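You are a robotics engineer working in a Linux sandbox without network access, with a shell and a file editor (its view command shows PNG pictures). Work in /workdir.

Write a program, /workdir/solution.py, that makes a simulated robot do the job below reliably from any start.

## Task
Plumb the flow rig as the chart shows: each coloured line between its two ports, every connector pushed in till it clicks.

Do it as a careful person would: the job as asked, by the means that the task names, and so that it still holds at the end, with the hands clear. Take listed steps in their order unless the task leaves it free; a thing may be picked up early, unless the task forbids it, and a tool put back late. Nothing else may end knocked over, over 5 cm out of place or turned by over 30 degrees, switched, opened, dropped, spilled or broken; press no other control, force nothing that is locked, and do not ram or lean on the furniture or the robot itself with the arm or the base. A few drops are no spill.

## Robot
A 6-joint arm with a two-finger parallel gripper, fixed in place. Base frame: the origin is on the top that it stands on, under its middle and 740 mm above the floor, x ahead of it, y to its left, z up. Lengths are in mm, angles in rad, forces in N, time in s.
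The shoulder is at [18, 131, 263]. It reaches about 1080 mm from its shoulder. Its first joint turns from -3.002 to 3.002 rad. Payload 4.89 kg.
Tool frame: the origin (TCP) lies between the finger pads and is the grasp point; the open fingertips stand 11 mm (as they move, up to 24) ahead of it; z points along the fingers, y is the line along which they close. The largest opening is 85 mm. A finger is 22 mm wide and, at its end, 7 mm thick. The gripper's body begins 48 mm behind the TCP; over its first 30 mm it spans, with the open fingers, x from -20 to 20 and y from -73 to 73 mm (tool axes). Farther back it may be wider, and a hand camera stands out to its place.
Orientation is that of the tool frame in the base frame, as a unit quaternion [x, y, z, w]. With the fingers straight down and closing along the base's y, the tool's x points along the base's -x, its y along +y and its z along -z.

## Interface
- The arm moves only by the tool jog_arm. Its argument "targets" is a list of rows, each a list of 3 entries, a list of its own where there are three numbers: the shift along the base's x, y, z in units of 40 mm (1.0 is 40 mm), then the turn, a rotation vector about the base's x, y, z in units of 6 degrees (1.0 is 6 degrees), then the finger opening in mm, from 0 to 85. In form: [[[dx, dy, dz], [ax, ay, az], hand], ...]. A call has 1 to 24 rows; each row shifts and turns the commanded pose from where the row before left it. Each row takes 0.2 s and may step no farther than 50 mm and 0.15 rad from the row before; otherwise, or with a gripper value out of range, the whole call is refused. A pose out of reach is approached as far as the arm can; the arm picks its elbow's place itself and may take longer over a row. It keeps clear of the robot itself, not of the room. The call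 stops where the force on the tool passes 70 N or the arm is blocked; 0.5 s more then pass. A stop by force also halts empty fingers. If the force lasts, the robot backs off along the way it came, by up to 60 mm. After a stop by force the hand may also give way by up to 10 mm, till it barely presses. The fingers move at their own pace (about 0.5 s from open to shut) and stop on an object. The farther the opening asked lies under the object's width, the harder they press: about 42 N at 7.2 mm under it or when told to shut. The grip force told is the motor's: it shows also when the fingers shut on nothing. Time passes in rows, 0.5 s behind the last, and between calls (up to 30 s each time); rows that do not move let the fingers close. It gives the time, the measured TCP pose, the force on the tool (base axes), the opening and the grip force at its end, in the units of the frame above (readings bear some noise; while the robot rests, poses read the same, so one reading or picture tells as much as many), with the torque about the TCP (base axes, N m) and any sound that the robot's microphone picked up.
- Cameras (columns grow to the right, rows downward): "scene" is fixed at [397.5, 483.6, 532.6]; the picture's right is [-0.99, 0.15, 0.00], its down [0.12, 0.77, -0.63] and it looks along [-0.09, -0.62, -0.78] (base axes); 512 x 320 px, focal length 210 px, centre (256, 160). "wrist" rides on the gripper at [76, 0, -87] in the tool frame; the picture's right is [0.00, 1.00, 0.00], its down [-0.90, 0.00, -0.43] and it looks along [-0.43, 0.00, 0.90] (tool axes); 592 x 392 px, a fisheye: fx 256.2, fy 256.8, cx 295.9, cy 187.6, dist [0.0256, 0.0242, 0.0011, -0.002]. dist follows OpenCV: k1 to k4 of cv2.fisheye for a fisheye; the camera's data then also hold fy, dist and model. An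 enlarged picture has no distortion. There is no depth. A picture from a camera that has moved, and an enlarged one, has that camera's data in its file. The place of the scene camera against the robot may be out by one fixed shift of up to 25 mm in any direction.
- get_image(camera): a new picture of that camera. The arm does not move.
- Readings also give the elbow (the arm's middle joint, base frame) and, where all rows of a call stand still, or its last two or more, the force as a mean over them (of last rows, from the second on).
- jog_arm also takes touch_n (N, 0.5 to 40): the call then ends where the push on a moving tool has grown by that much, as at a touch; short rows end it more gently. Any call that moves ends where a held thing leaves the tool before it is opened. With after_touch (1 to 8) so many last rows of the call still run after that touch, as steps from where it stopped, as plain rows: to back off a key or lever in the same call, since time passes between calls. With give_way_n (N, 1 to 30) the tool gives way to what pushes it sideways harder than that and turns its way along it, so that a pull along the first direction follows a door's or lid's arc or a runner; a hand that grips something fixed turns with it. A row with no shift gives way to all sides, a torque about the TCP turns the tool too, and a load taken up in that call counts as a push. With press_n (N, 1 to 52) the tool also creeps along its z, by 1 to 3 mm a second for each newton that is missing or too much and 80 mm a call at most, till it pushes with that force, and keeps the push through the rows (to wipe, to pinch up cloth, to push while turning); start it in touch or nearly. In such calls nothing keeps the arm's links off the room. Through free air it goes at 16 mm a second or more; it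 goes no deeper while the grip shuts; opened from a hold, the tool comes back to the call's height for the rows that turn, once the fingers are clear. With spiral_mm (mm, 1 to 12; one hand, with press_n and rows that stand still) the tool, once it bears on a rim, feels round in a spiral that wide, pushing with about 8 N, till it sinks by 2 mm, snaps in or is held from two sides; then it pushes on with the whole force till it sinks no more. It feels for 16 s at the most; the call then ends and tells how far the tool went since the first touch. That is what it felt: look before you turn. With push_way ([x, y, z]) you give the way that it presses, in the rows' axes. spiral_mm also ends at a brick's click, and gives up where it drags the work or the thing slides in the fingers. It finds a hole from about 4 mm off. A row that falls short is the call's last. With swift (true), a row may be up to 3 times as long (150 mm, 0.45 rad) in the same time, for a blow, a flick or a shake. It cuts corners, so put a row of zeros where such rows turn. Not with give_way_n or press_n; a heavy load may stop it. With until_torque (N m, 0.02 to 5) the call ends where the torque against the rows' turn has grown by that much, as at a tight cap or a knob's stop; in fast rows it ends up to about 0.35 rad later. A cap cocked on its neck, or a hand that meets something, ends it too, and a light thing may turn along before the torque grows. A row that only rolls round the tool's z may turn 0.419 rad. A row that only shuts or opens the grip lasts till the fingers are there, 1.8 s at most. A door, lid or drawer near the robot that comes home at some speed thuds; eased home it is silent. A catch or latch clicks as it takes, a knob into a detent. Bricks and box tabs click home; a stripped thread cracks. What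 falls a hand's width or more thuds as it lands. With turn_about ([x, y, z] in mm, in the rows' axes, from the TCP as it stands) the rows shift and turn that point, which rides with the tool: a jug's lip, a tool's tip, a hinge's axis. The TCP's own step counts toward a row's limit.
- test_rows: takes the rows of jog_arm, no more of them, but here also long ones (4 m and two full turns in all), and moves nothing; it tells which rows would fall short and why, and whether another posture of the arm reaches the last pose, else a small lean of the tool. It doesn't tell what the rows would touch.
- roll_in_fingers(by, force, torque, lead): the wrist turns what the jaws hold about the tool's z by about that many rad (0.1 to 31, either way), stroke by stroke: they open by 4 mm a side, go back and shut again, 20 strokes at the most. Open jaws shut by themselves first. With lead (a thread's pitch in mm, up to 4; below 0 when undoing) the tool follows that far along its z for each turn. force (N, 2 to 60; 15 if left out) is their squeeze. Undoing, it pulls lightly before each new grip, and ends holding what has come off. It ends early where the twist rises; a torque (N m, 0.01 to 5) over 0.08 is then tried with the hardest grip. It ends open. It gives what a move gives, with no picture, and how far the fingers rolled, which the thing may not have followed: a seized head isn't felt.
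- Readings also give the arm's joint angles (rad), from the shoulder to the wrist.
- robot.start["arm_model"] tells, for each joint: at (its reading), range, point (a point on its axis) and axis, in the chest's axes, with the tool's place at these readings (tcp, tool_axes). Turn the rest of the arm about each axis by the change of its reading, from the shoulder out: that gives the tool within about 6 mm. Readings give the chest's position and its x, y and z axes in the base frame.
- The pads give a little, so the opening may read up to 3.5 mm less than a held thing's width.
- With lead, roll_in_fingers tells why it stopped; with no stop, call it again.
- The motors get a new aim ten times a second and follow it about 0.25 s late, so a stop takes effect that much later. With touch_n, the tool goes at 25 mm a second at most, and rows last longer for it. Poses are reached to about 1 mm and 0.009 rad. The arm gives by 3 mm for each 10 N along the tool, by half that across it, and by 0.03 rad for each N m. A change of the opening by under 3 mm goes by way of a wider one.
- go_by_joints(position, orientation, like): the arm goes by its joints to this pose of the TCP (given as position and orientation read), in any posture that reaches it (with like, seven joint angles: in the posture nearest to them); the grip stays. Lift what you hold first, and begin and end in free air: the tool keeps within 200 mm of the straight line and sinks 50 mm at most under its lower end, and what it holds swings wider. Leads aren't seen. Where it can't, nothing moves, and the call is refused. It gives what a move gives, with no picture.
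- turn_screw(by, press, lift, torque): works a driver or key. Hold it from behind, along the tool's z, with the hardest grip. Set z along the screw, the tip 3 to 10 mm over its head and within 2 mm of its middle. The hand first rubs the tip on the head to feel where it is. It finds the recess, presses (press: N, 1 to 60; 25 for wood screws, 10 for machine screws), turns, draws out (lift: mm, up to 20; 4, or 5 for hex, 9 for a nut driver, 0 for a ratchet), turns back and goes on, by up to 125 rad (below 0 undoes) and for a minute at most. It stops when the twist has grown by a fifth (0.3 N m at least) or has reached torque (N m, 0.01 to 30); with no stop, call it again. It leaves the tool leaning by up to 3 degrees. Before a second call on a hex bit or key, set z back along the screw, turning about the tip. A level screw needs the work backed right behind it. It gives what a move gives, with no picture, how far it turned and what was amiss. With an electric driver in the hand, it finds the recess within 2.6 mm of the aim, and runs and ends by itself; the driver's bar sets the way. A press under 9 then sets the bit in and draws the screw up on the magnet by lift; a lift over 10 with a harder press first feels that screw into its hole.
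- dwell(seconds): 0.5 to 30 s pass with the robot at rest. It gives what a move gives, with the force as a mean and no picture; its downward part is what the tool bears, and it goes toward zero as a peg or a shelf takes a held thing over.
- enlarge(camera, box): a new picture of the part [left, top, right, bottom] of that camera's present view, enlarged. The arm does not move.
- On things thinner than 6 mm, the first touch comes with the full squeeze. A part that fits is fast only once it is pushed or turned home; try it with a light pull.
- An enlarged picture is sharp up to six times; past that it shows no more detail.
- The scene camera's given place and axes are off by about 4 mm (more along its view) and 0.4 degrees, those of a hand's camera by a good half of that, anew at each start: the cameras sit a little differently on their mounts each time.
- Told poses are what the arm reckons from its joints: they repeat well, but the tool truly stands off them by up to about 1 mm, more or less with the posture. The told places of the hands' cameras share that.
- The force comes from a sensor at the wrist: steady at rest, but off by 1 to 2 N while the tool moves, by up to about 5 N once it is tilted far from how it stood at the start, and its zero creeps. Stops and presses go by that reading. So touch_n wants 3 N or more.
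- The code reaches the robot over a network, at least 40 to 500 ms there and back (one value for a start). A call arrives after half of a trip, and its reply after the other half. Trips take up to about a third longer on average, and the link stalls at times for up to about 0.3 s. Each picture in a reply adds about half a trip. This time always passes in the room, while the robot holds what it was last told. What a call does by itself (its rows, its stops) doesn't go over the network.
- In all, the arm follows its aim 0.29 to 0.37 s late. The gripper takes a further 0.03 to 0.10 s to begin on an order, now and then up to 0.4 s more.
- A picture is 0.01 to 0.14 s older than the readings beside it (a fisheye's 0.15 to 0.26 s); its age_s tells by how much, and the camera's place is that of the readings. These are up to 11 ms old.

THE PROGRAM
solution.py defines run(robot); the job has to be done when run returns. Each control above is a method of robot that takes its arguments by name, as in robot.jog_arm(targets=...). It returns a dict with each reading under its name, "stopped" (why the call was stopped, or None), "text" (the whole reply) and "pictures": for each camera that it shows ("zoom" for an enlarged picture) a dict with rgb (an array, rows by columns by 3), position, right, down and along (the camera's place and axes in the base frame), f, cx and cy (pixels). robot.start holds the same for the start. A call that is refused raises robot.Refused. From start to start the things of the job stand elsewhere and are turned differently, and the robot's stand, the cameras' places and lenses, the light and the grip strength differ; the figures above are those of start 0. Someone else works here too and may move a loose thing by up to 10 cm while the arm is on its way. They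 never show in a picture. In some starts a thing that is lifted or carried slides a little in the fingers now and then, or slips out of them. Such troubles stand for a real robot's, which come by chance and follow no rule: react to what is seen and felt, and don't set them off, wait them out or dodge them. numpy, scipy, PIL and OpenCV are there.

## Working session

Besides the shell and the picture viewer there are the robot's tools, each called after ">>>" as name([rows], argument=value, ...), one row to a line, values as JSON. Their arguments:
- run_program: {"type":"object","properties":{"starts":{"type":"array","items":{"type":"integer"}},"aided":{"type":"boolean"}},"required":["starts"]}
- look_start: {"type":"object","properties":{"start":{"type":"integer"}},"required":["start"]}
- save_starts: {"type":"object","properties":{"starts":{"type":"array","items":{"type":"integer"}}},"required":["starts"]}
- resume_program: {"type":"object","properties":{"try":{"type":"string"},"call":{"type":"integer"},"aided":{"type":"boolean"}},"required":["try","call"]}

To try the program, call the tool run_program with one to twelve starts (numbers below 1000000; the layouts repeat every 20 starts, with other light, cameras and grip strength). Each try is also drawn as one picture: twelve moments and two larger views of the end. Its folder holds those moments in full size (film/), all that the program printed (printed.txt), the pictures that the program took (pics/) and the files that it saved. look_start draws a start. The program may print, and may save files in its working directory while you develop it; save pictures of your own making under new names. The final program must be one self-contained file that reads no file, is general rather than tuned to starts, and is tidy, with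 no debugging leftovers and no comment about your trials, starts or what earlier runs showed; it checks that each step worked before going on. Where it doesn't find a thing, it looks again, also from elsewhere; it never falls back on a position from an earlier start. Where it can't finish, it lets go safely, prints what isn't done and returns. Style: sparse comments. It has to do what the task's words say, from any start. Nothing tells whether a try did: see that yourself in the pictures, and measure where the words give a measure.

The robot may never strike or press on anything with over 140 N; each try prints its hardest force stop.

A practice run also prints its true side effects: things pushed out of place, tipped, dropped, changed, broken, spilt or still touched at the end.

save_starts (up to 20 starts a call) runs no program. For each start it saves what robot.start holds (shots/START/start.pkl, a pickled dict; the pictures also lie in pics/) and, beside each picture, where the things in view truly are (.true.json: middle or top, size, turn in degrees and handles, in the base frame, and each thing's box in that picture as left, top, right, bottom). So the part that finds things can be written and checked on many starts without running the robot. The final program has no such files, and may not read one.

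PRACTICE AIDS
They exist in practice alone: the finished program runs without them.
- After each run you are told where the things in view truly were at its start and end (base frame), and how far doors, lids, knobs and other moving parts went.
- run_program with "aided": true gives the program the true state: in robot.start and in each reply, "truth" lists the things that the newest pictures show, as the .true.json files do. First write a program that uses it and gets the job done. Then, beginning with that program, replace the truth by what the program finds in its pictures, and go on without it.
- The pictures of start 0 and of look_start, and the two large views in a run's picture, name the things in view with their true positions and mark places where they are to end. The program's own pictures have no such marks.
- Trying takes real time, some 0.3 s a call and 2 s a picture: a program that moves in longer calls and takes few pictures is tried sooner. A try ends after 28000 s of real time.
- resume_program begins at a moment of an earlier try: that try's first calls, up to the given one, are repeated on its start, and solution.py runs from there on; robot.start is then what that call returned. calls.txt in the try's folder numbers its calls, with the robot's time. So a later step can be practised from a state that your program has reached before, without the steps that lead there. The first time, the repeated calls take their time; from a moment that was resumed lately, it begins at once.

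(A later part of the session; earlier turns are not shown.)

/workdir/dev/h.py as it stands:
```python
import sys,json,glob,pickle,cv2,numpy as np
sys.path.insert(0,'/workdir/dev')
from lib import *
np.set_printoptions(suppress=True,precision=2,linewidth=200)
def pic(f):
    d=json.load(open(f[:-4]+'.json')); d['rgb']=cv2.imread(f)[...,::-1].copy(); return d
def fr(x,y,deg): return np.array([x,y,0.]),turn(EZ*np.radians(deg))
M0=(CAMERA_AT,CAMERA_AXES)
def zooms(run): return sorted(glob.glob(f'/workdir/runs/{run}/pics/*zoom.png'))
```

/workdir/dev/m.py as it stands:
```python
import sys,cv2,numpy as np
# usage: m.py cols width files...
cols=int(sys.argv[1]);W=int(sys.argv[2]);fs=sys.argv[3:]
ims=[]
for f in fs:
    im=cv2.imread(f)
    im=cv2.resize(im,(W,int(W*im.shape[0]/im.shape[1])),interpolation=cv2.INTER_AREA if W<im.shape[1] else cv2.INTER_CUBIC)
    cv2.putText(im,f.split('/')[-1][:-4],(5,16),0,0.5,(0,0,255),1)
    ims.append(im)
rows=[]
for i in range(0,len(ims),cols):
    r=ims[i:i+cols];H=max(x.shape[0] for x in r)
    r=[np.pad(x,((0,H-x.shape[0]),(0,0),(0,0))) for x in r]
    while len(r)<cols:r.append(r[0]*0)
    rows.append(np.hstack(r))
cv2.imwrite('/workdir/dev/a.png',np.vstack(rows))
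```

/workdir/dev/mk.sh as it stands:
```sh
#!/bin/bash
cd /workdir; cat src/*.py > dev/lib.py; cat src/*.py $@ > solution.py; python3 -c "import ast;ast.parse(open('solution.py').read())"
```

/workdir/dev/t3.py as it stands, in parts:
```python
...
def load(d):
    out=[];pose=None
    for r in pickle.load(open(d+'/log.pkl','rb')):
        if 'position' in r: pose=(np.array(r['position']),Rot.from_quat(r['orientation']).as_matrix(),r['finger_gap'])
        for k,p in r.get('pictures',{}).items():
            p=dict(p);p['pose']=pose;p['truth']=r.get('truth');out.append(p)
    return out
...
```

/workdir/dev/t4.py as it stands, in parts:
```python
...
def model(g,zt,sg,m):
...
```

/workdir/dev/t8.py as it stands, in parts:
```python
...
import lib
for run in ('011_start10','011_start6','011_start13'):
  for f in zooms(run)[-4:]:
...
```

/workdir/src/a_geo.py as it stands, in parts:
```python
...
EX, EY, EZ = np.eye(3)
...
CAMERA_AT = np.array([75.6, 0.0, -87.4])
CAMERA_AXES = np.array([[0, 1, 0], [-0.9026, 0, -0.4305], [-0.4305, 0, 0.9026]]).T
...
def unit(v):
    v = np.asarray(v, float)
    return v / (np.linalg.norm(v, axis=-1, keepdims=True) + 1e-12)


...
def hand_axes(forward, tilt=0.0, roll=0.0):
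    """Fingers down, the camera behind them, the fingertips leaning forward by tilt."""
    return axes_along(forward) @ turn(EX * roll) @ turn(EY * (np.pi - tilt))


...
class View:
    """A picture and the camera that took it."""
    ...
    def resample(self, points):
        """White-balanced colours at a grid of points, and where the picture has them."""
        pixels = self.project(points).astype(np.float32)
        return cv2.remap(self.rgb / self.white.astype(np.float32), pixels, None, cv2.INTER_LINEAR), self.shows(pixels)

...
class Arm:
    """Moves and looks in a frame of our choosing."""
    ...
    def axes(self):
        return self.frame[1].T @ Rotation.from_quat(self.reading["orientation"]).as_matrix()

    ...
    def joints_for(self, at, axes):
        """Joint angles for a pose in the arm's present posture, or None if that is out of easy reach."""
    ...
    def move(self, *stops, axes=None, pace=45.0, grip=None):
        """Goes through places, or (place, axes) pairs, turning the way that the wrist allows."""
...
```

```bash
cd /workdir; r=runs/013_start14; head -48 $r/printed.txt | cut -c1-900; cut -d: -f1 $r/replies.txt | grep -v '^#' | sort | uniq -c
```

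```text
rig [ 81.7  237.24   0.  ] 45.13 [  0.   105.04 155.03 250.1  300.09 350.12 444.76 494.53] 45.59
{'stopped': None, 'text': 'would fall short: row 3 (row 3: joint 3 at its end (1 is at the shoulder); short by 312.0 mm and 0.0 rad; no clear posture reaches the last pose from here)', 'would fall short': 'row 3 (row 3: joint 3 at its end (1 is at the shoulder); short by 312.0 mm and 0.0 rad; no clear posture reaches the last pose from here)', 'pictures': {}}
coarse [178.  46.   6.] [-0. -1.  0.] 0.9634093
two [177.67  49.79   6.46] [-0.05 -1.   -0.01] 0.7870967741935484
tool err [ 0.24 -0.41  0.02] [-0.61 -0.06 -1.  ]
gap 12.0 [-0.43 -0.23 -1.16]
closed: moved [-0.1   0.22 -0.  ] [-0.04 -1.   -0.01] 1.0
touch stopped in row 17: the force on the tool changed by as much as was asked; the commanded pose now lies on the row's line, as far along as the tool got [ 0.36  0.9  40.46] [-0.07  0.1  -0.25]
[ 0.36  0.9  40.46] [ 0.02 -0.36 -0.39]
port [-0.2   0.   44.93] 0.98
held [ 0.31  0.   39.9 ] [ 0. -1. -0.] 1.0
  appr [-0.24 12.24 -0.63]
  appr [0.25 5.94 0.07]
  appr [0.59 3.04 0.87]
  appr [-0.33  0.85 -0.23]
0 [-0.12  0.08 -0.23] [ 2.19  0.56 -1.15] [] []
1 [-0.19 -0.42 -0.23] [ 3.33  1.54 -1.44] [] []
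2 [ 0.02 -1.34 -0.23] [ 3.01  2.55 -0.72] [] []
3 [ 0.02 -1.62 -0.23] [ 2.84  3.17 -0.57] [] []
4 [-0.06 -2.4  -0.13] [ 2.11  4.85 -0.8 ] [] []
5 [ 0.15 -3.46 -0.03] [ 2.06  5.61 -1.12] [] []
6 [ 0.15 -3.88 -0.03] [ 1.97  7.05 -1.72] [] []
7 [ 0.22 -4.52  0.07] [ 2.35  8.61 -1.77] [] []
8 [ 0.22 -5.09  0.27] [ 1.71  9.17 -1.2 ] [] []
9 [ 0.08 -7.07  0.27] [1.27 7.88 1.7 ] [] []
10 [ 0.14 -8.13  0.27] [ 2.44  8.04 -1.34] [] []
11 [-0.14 -8.98  0.17] [1.98 7.56 1.58] [] []
12 [-0.07 -9.47  0.17] [ 2.18  9.14 -1.33] [] []
13 [-0.07 -9.47  0.17] [ 1.38 11.33  1.89] [] []
14 [-0.07 -9.47  0.17] [ 1.7  11.26  1.91] [] []
15 [-0.07 -9.47  0.17] [ 1.96 11.32  1.69] [] []
16 [-0.14 -9.54  0.17] [ 1.9  11.37  1.8 ] [] []
17 [-0.14 -9.54  0.17] [ 1.94 11.43  1.88] [] []
18 [-0.14 -9.54  0.17] [ 2.22 11.4   2.  ] [] []
19 [-0.14 -9.54  0.17] [ 2.38 11.61  1.67] [] []
20 [-0.14 -9.54  0.17] [ 2.46 11.44  1.56] [] []
21 [-0.14 -9.54  0.17] [ 2.67 11.38  1.67] [] []
22 [-0.14 -9.54  0.17] [ 2.64 11.32  1.67] [] []
23 [-0.14 -9.54  0.17] [ 2.25 10.99  1.86] [] []
pull [-0.14 -9.54  0.17] [2.46 8.09 1.92]
pull [-0.07 -9.47  0.07] [ 3.4   4.67 -1.28]
pull [-0.14 -9.4   0.07] [ 4.44  0.85 -1.49]
pull [-0.21 -9.33 -0.03] [ 4.29 -2.28 -1.18]
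pull [-0.21 -9.33 -0.03] [ 4.33 -2.39 -0.95]
pull [-0.14 -9.26 -0.03] [ 4.41 -5.89 -0.28]
pull [ 0.07 -8.2   0.17] [ 3.01 -7.94  0.4 ]
pull [-0.07 -7.63  0.17] [ 3.99 -7.45 -0.05]
pull [ 0.08 -5.79 -0.13] [ 2.06 -7.88  0.58]
    133 chest axes
    133 chest position
    133 contact_force
    133 elbow
    133 finger_gap
    133 ft_torque
    133 grip_force
      3 heard
    133 joint angles
    133 joints allow a turn about the tool's z of
    130 mean force
    133 orientation
    133 position
      1 stopped in row 16
      1 stopped in row 17
    133 time_s
      1 would fall short
```

```bash
cd /workdir; r=runs/013_start14; ls $r; python3 dev/m.py 4 420 $(ls $r/t*.jpg | tail -3) $(ls $r/pics/*.png | tail -15 | head -3) $r/map1.png $r/map2.png
```

```text
calls.txt
film
film.png
map0.png
map1.png
map2.png
pics
printed.txt
replies.txt
solution.py
t001_0_fing.jpg
t001_1_fing.jpg
t002_0_conn.jpg
t003_0_conn.jpg
t003_1_conn.jpg
t004_0_held.jpg
t005_0_port.jpg
t006_0_held.jpg
t007_0_conn.jpg
t008_0_conn.jpg
t008_1_conn.jpg
t009_0_held.jpg
t010_0_port.jpg
t011_0_held.jpg
```

View /workdir/dev/a.png

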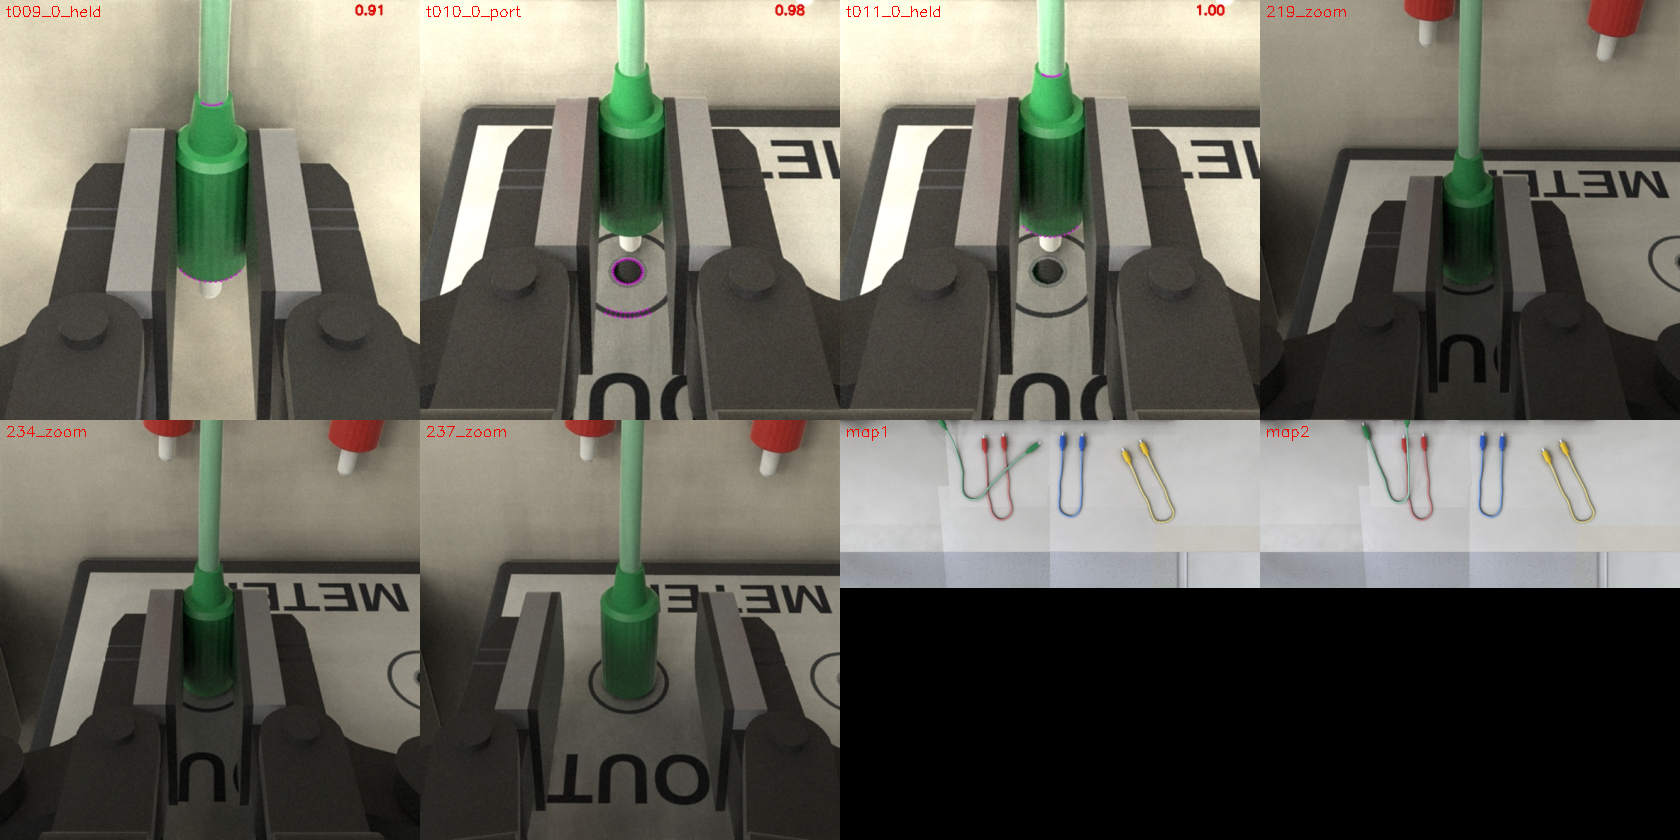

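```bash
cd /workdir; r=runs/013_start14; grep -n -B12 '^heard' $r/replies.txt | grep -E "heard|#|position: |mean force" | grep -v chest; python3 - <<'E'
t=open('/workdir/runs/013_start14/replies.txt').read().split('#')[1:]
for b in t:
    n=int(b.split()[0])
    if 103<=n<=113: print(n,[l for l in b.split('\n') if l.split(':')[0] in ('time_s','position','mean force','joint angles','heard','ft_torque')])
E
```

```text
620-position: [69.1, 249.6, 66.1]
623-mean force: [-3.85, 7.27, -1.53]
632:heard: snap
957-position: [64.2, 254.4, 66.2]
960-mean force: [2.29, 1.07, 0.78]
969:heard: pop
1504-position: [142.7, 324.6, 66.9]
1507-mean force: [-5.58, 5.34, -0.6]
1516:heard: snap
103 ['time_s: 113.1', 'position: [69.9, 248.5, 66.0]', 'mean force: [-6.93, 8.84, 1.7]', 'ft_torque: [0.17, 0.16, 0.04]', 'joint angles: [1.129, 0.077, 0.0, 2.786, 2.815, 1.723, 1.915]']
104 ['time_s: 114.4', 'position: [69.9, 248.5, 66.0]', 'mean force: [-6.65, 9.02, 1.72]', 'ft_torque: [0.07, 0.14, 0.01]', 'joint angles: [1.129, 0.077, 0.0, 2.786, 2.815, 1.723, 1.915]']
105 ['time_s: 115.8', 'position: [69.9, 248.5, 66.0]', 'mean force: [-6.51, 9.24, 1.5]', 'ft_torque: [0.07, 0.19, -0.01]', 'joint angles: [1.129, 0.077, 0.0, 2.786, 2.815, 1.723, 1.915]']
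106 ['time_s: 117.1', 'position: [69.9, 248.4, 66.0]', 'mean force: [-6.59, 9.24, 1.61]', 'ft_torque: [0.1, 0.18, 0.01]', 'joint angles: [1.129, 0.077, 0.0, 2.786, 2.815, 1.723, 1.915]']
107 ['time_s: 118.5', 'position: [69.9, 248.4, 66.0]', 'mean force: [-6.6, 9.31, 1.69]', 'ft_torque: [0.12, 0.17, 0.0]', 'joint angles: [1.129, 0.077, 0.0, 2.786, 2.813, 1.723, 1.915]']
108 ['time_s: 119.8', 'position: [69.9, 248.4, 66.0]', 'mean force: [-6.38, 9.49, 1.81]', 'ft_torque: [-0.02, 0.17, -0.02]', 'joint angles: [1.129, 0.077, 0.0, 2.786, 2.815, 1.723, 1.915]']
109 ['time_s: 121.2', 'position: [69.9, 248.4, 66.0]', 'mean force: [-6.42, 9.75, 1.48]', 'ft_torque: [0.05, 0.23, -0.01]', 'joint angles: [1.129, 0.077, 0.0, 2.786, 2.813, 1.723, 1.915]']
110 ['time_s: 122.5', 'position: [69.9, 248.4, 66.0]', 'mean force: [-6.24, 9.69, 1.37]', 'ft_torque: [-0.02, 0.17, -0.03]', 'joint angles: [1.129, 0.077, 0.0, 2.786, 2.815, 1.723, 1.915]']
111 ['time_s: 123.9', 'position: [69.9, 248.4, 66.0]', 'mean force: [-6.05, 9.79, 1.48]', 'ft_torque: [-0.03, 0.24, -0.02]', 'joint angles: [1.129, 0.077, 0.0, 2.786, 2.815, 1.724, 1.915]']
112 ['time_s: 125.3', 'position: [69.9, 248.4, 66.0]', 'mean force: [-6.03, 9.73, 1.48]', 'ft_torque: [0.0, 0.22, -0.03]', 'joint angles: [1.129, 0.077, 0.0, 2.786, 2.813, 1.724, 1.915]']
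113 ['time_s: 126.6', 'position: [69.9, 248.4, 66.0]', 'mean force: [-6.07, 9.22, 1.67]', 'ft_torque: [0.11, 0.27, 0.0]', 'joint angles: [1.129, 0.077, 0.0, 2.786, 2.813, 1.724, 1.915]']
```

```bash
cd /workdir; cat > dev/t11.py <<'E'
from h import *
class R: pass
for st,F in ((14,fr(81.5,236.5,45)),(10,fr(475,-138,0))):
    r=R(); r.start=pickle.load(open(f'/workdir/shots/{st}/start.pkl','rb'))
    arm=Arm(r); arm.frame=F
    if st==14: print(np.array(arm.model['range']).T, np.array(arm.model['point']))
    for u in (0,105,350,445,495):
        for roll in (-12,-6,0,6,12):
            ax=hand_axes(-EY,np.radians(10),np.radians(roll))
            q=arm.joints_for(np.array([u,12,65]),ax); q2=arm.joints_for(np.array([u,60,130]),ax)
            if u in (0,445,495): print(st,u,roll,q,q2)
E
python3 dev/t11.py
```

```text
[[-2.97 -1.66  0.    0.03 -1.15 -2.97 -3.05]
 [ 2.97  1.95  0.    2.86  4.76  2.97  3.05]] [[ 60.    0.    0. ]
 [-57.6  72.1   0. ]
 [-57.6  72.1   0. ]
 [ 10.1 -68.  416.6]
 [210.4 258.6 333.5]
 [102.1 325.  333.5]
 [154.5 410.2 233.5]]
14 0 -12 [1.07 0.09 0.   2.67 2.51 1.68 1.85] [ 1.22 -0.08  0.    2.51  2.17  1.64  1.99]
14 0 -6 [1.09 0.07 0.   2.73 2.65 1.71 1.88] [ 1.25 -0.12  0.    2.56  2.27  1.68  2.04]
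14 0 0 [1.12 0.08 0.   2.79 2.81 1.74 1.91] [ 1.29 -0.14  0.    2.61  2.38  1.72  2.08]
14 0 6 None [ 1.34 -0.15  0.    2.66  2.5   1.77  2.13]
14 0 12 None [ 1.39 -0.15  0.    2.71  2.63  1.83  2.18]
14 445 -12 [0.89 0.77 0.   1.49 2.03 1.72 1.67] [0.96 0.71 0.   1.4  1.87 1.71 1.74]
14 445 -6 [0.89 0.73 0.   1.59 2.19 1.73 1.68] [0.96 0.66 0.   1.5  2.02 1.72 1.75]
14 445 0 [0.9  0.7  0.   1.67 2.35 1.74 1.69] [0.97 0.63 0.   1.59 2.18 1.74 1.76]
14 445 6 [0.9  0.68 0.   1.75 2.52 1.76 1.69] [0.98 0.6  0.   1.67 2.34 1.76 1.77]
14 445 12 [0.91 0.68 0.   1.82 2.69 1.77 1.69] [0.99 0.59 0.   1.75 2.5  1.78 1.77]
14 495 -12 [0.88 0.86 0.   1.31 1.94 1.72 1.67] [0.95 0.81 0.   1.21 1.78 1.71 1.73]
14 495 -6 [0.89 0.82 0.   1.41 2.11 1.73 1.67] [0.95 0.76 0.   1.32 1.95 1.73 1.74]
14 495 0 [0.89 0.79 0.   1.5  2.27 1.74 1.68] [0.96 0.72 0.   1.42 2.11 1.74 1.75]
14 495 6 [0.89 0.76 0.   1.59 2.44 1.76 1.68] [0.96 0.69 0.   1.51 2.27 1.76 1.75]
14 495 12 [0.9  0.75 0.   1.67 2.61 1.77 1.68] [0.97 0.67 0.   1.59 2.44 1.78 1.76]
10 0 -12 [-0.47  0.4   0.    2.24  2.54  1.82  1.1 ] [-0.37  0.23  0.    2.22  2.31  1.81  1.2 ]
10 0 -6 [-0.49  0.38  0.    2.32  2.69  1.77  1.07] [-0.39  0.19  0.    2.29  2.45  1.77  1.17]
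10 0 0 [-0.52  0.37  0.    2.38  2.85  1.72  1.04] [-0.41  0.16  0.    2.37  2.6   1.73  1.15]
10 0 6 [-0.55  0.38  0.    2.45  3.01  1.66  1.02] [-0.44  0.15  0.    2.44  2.76  1.68  1.13]
10 0 12 [-0.59  0.4   0.    2.52  3.19  1.6   0.99] [-0.47  0.15  0.    2.51  2.92  1.63  1.11]
10 445 -12 [-0.24  1.35  0.    0.33  1.51  1.79  1.33] [-0.19  1.3   0.    0.26  1.39  1.78  1.38]
10 445 -6 [-0.25  1.22  0.    0.61  1.77  1.77  1.32] [-0.19  1.15  0.    0.58  1.66  1.76  1.38]
10 445 0 [-0.25  1.14  0.    0.79  1.98  1.74  1.31] [-0.2   1.07  0.    0.77  1.87  1.74  1.37]
10 445 6 [-0.26  1.09  0.    0.93  2.17  1.71  1.31] [-0.2   1.    0.    0.92  2.07  1.72  1.37]
10 445 12 [-0.27  1.05  0.    1.05  2.35  1.68  1.31] [-0.21  0.96  0.    1.05  2.25  1.7   1.36]
10 495 -12 None None
10 495 -6 None None
10 495 0 [-0.24  1.36  0.    0.35  1.75  1.74  1.33] [-0.19  1.29  0.    0.31  1.64  1.74  1.38]
10 495 6 [-0.25  1.25  0.    0.6   2.    1.71  1.32] [-0.19  1.17  0.    0.59  1.9   1.72  1.38]
10 495 12 [-0.25  1.19  0.    0.77  2.2   1.69  1.32] [-0.2   1.1   0.    0.77  2.11  1.7   1.38]
```

```bash
cd /workdir; cat > dev/x_hand.py <<'E'

def run(robot):
    arm=Arm(robot)
    s=robot.start['pictures']['scene']; eye=np.array(s['position']); al=np.array(s['along']);print(eye,al)
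    flat=unit(al*[1,1,0]); side=np.cross(EZ,flat)
    at=eye*[1,1,0]+flat*420+EZ*(eye[2]-170)
    for k,(fw,g) in enumerate(((side,28),(flat,28))):
        arm.move(at,axes=hand_axes(fw),grip=g)
        p=robot.enlarge(camera='scene',box=[156,0,356,200])['pictures']['zoom']
        A=np.column_stack([p[k] for k in ('right','down','along')])
        a,z=np.meshgrid(np.arange(-150,150,.4),np.arange(-260,50,.4))
        pts=arm.at+np.dstack([a,0*a,z] if k==0 else [0*a,a,z])@arm.axes.T
        d=(pts-eye)@A; px=(np.array([p['cx'],p['cy']])+p['f']*d[...,:2]/d[...,2:]).astype(np.float32)
        im=cv2.remap(p['rgb'],px,None,cv2.INTER_LINEAR)[...,::-1].copy()
        for t in range(-150,150,25):
            x=int((t+150)/.4); cv2.line(im,(x,0),(x,800),(0,255,255),1); cv2.putText(im,str(t),(x,12),0,.4,(0,0,255))
        for t in range(-250,50,25):
            y=int((t+260)/.4); cv2.line(im,(0,y),(800,y),(0,255,255),1); cv2.putText(im,str(t),(0,y),0,.4,(0,0,255))
        cv2.imwrite(f'hand{k}.png',im)
    for az in (0,40,60,75,90,105):
        out=np.array([np.cos(np.radians(az)),np.sin(np.radians(az)),0])
        arm.move(out*520+[60,0,420],axes=hand_axes(out))
        for z in (300,):
            rows=[[[0,0,(z-420)/40],[0,0,0],28]]+[[list(-out*15/40),[0,0,0],28]]*22
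            t=robot.test_rows(targets=rows)['text']
            import re
            m=re.search(r'row (\d+)',t); r=520-15*(int(m[1])-1) if m else 0
            j=arm.joints_for(out*r+[60,0,z],hand_axes(out))
            print(az,z,r,None if j is None else j.round(2),t[-130:])
E
dev/mk.sh dev/x_hand.py
```

```text
(no output)
```

>>> run_program(starts=[10])

```text
start 10: the program ran to its end; ended at 22 s after 16 calls; force stops 0; side effects: none; picture: runs/014_start10/film.png
truly, at the start (base frame, mm): blue line middle [785.0, 85.0, 3.0]; blue luer connector middle [803.0, -16.0, 6.0], turned 178.0 degrees; blue luer connector middle [759.0, -14.0, 6.0], turned 178.0 degrees; red line middle [553.0, 35.0, 3.0]; red luer connector middle [588.0, -62.0, 6.0], turned -173.0 degrees; red luer connector middle [544.0, -68.0, 6.0], turned -173.0 degrees; yellow line middle [923.0, 79.0, 3.0]; yellow luer connector middle [893.0, -20.0, 6.0], turned 151.0 degrees; yellow luer connector middle [855.0, 2.0, 6.0], turned 151.0 degrees; green line middle [696.0, 84.0, 3.0]; green luer connector middle [699.0, -19.0, 6.0], turned 169.0 degrees; green luer connector middle [656.0, -11.0, 6.0], turned 169.0 degrees
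truly, at the end (base frame, mm): blue line middle [785.0, 85.0, 3.0]; blue luer connector middle [803.0, -16.0, 6.0], turned 178.0 degrees; blue luer connector middle [759.0, -14.0, 6.0], turned 178.0 degrees; red line middle [553.0, 35.0, 3.0]; red luer connector middle [588.0, -62.0, 6.0], turned -173.0 degrees; red luer connector middle [544.0, -68.0, 6.0], turned -173.0 degrees; yellow line middle [923.0, 79.0, 3.0]; yellow luer connector middle [893.0, -20.0, 6.0], turned 151.0 degrees; yellow luer connector middle [855.0, 2.0, 6.0], turned 151.0 degrees; green line middle [696.0, 84.0, 3.0]; green luer connector middle [699.0, -19.0, 6.0], turned 169.0 degrees; green luer connector middle [656.0, -11.0, 6.0], turned 169.0 degrees
[402.7 477.3 540.2] [ 0.1033 -0.865  -0.4911]
0 300 0 None every row is in reach
40 300 0 None every row is in reach
60 300 340 [ 0.64 -0.39  0.    2.26  1.86  1.57 -0.4 ] , 23 (row 13: the arm would meet the robot's body; short by 15.0 mm and 0.0 rad; another posture of the arm reaches the last pose)
75 300 370 [ 0.94 -0.3   0.    2.2   1.9   1.57 -0.37] 2, 23 (row 11: the arm would meet the robot's body; short by 8.0 mm and 0.0 rad; another posture of the arm reaches the last pose)
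90 300 370 [ 1.2  -0.3   0.    2.2   1.9   1.57 -0.37] rad; no clear posture reaches the last pose from here; it does with the tool turned by [0.0, -0.524, 0.0] rad about the base axes)
105 300 295 [ 1.36 -0.54  0.    2.33  1.79  1.57 -0.47] ad; no clear posture reaches the last pose from here; it does with the tool turned by [0.07, -0.244, 0.0] rad about the base axes)
```

```bash
cd /workdir; python3 dev/m.py 2 750 runs/014_start10/hand0.png runs/014_start10/hand1.png
```

```text
(no output)
```

View /workdir/dev/a.png

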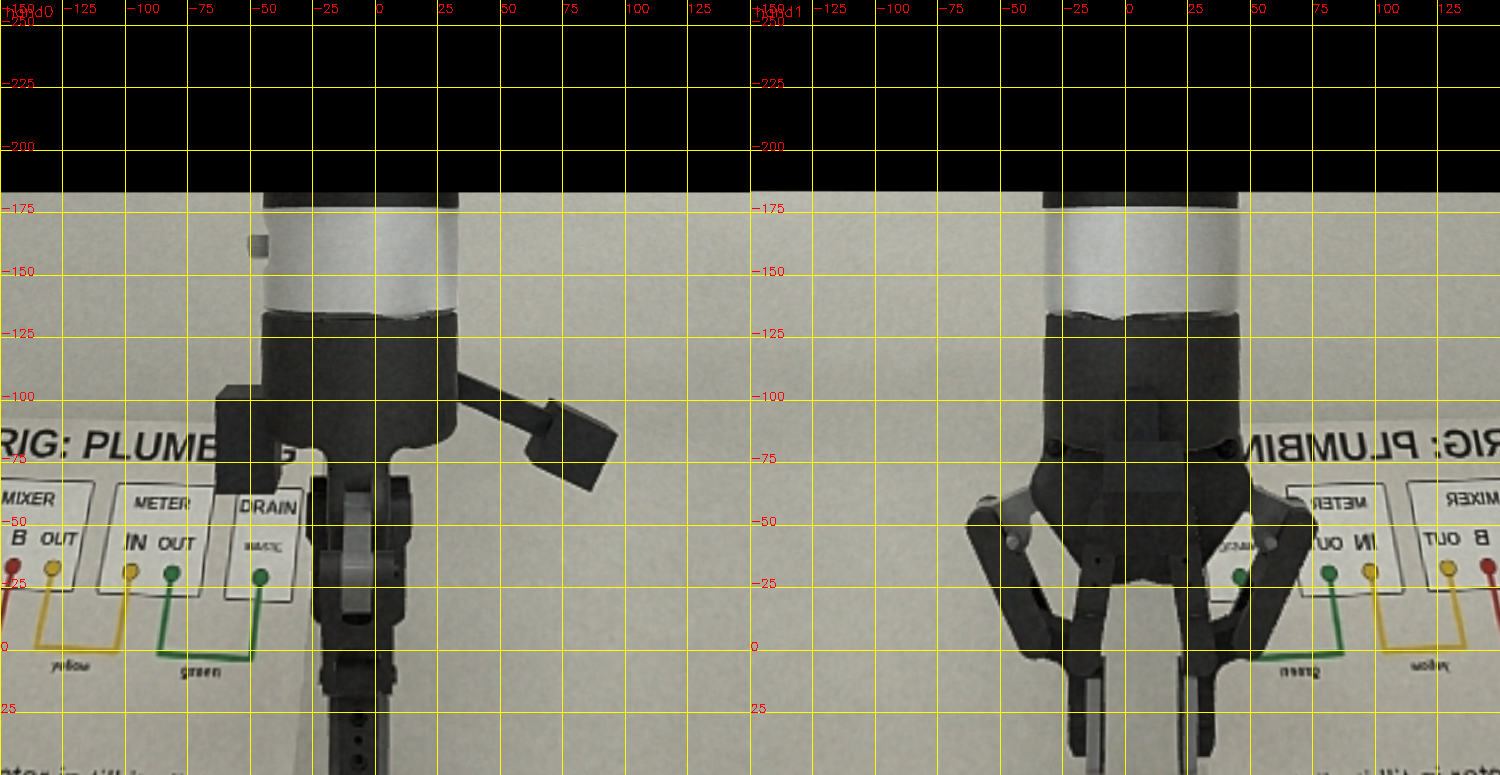

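```bash
cd /workdir; cat > dev/t12.py <<'E'
from h import *
F=fr(475.7,-137.7,-0.39); M=(CAMERA_AT+[4.5,0.1,0.3],CAMERA_AXES)
vs=[View(pic(f),F,M) for f in zooms('011_start10')[-4:]]
rows=[]
for h in (150,160,170):
    x,y=np.meshgrid(np.arange(400,540,.3),np.arange(-110,10,.3))
    r=[]
    for v in (vs[0],vs[2],vs[3]):
        im,_=v.resample(np.dstack([x,y,0*x+h])); im=(im[...,::-1]*200).clip(0,255).astype(np.uint8).copy()
        for t in range(-100,10,20): cv2.line(im,(0,int((t+110)/.3)),(500,int((t+110)/.3)),(0,255,255)); cv2.putText(im,str(t),(0,int((t+110)/.3)),0,.4,(0,0,255))
        for t in (445,495): cv2.line(im,(int((t-400)/.3),0),(int((t-400)/.3),500),(0,255,255))
        r.append(im)
    rows.append(np.hstack(r))
cv2.imwrite('/workdir/dev/a.png',np.vstack(rows))
E
python3 dev/t12.py
```

```text
(no output)
```

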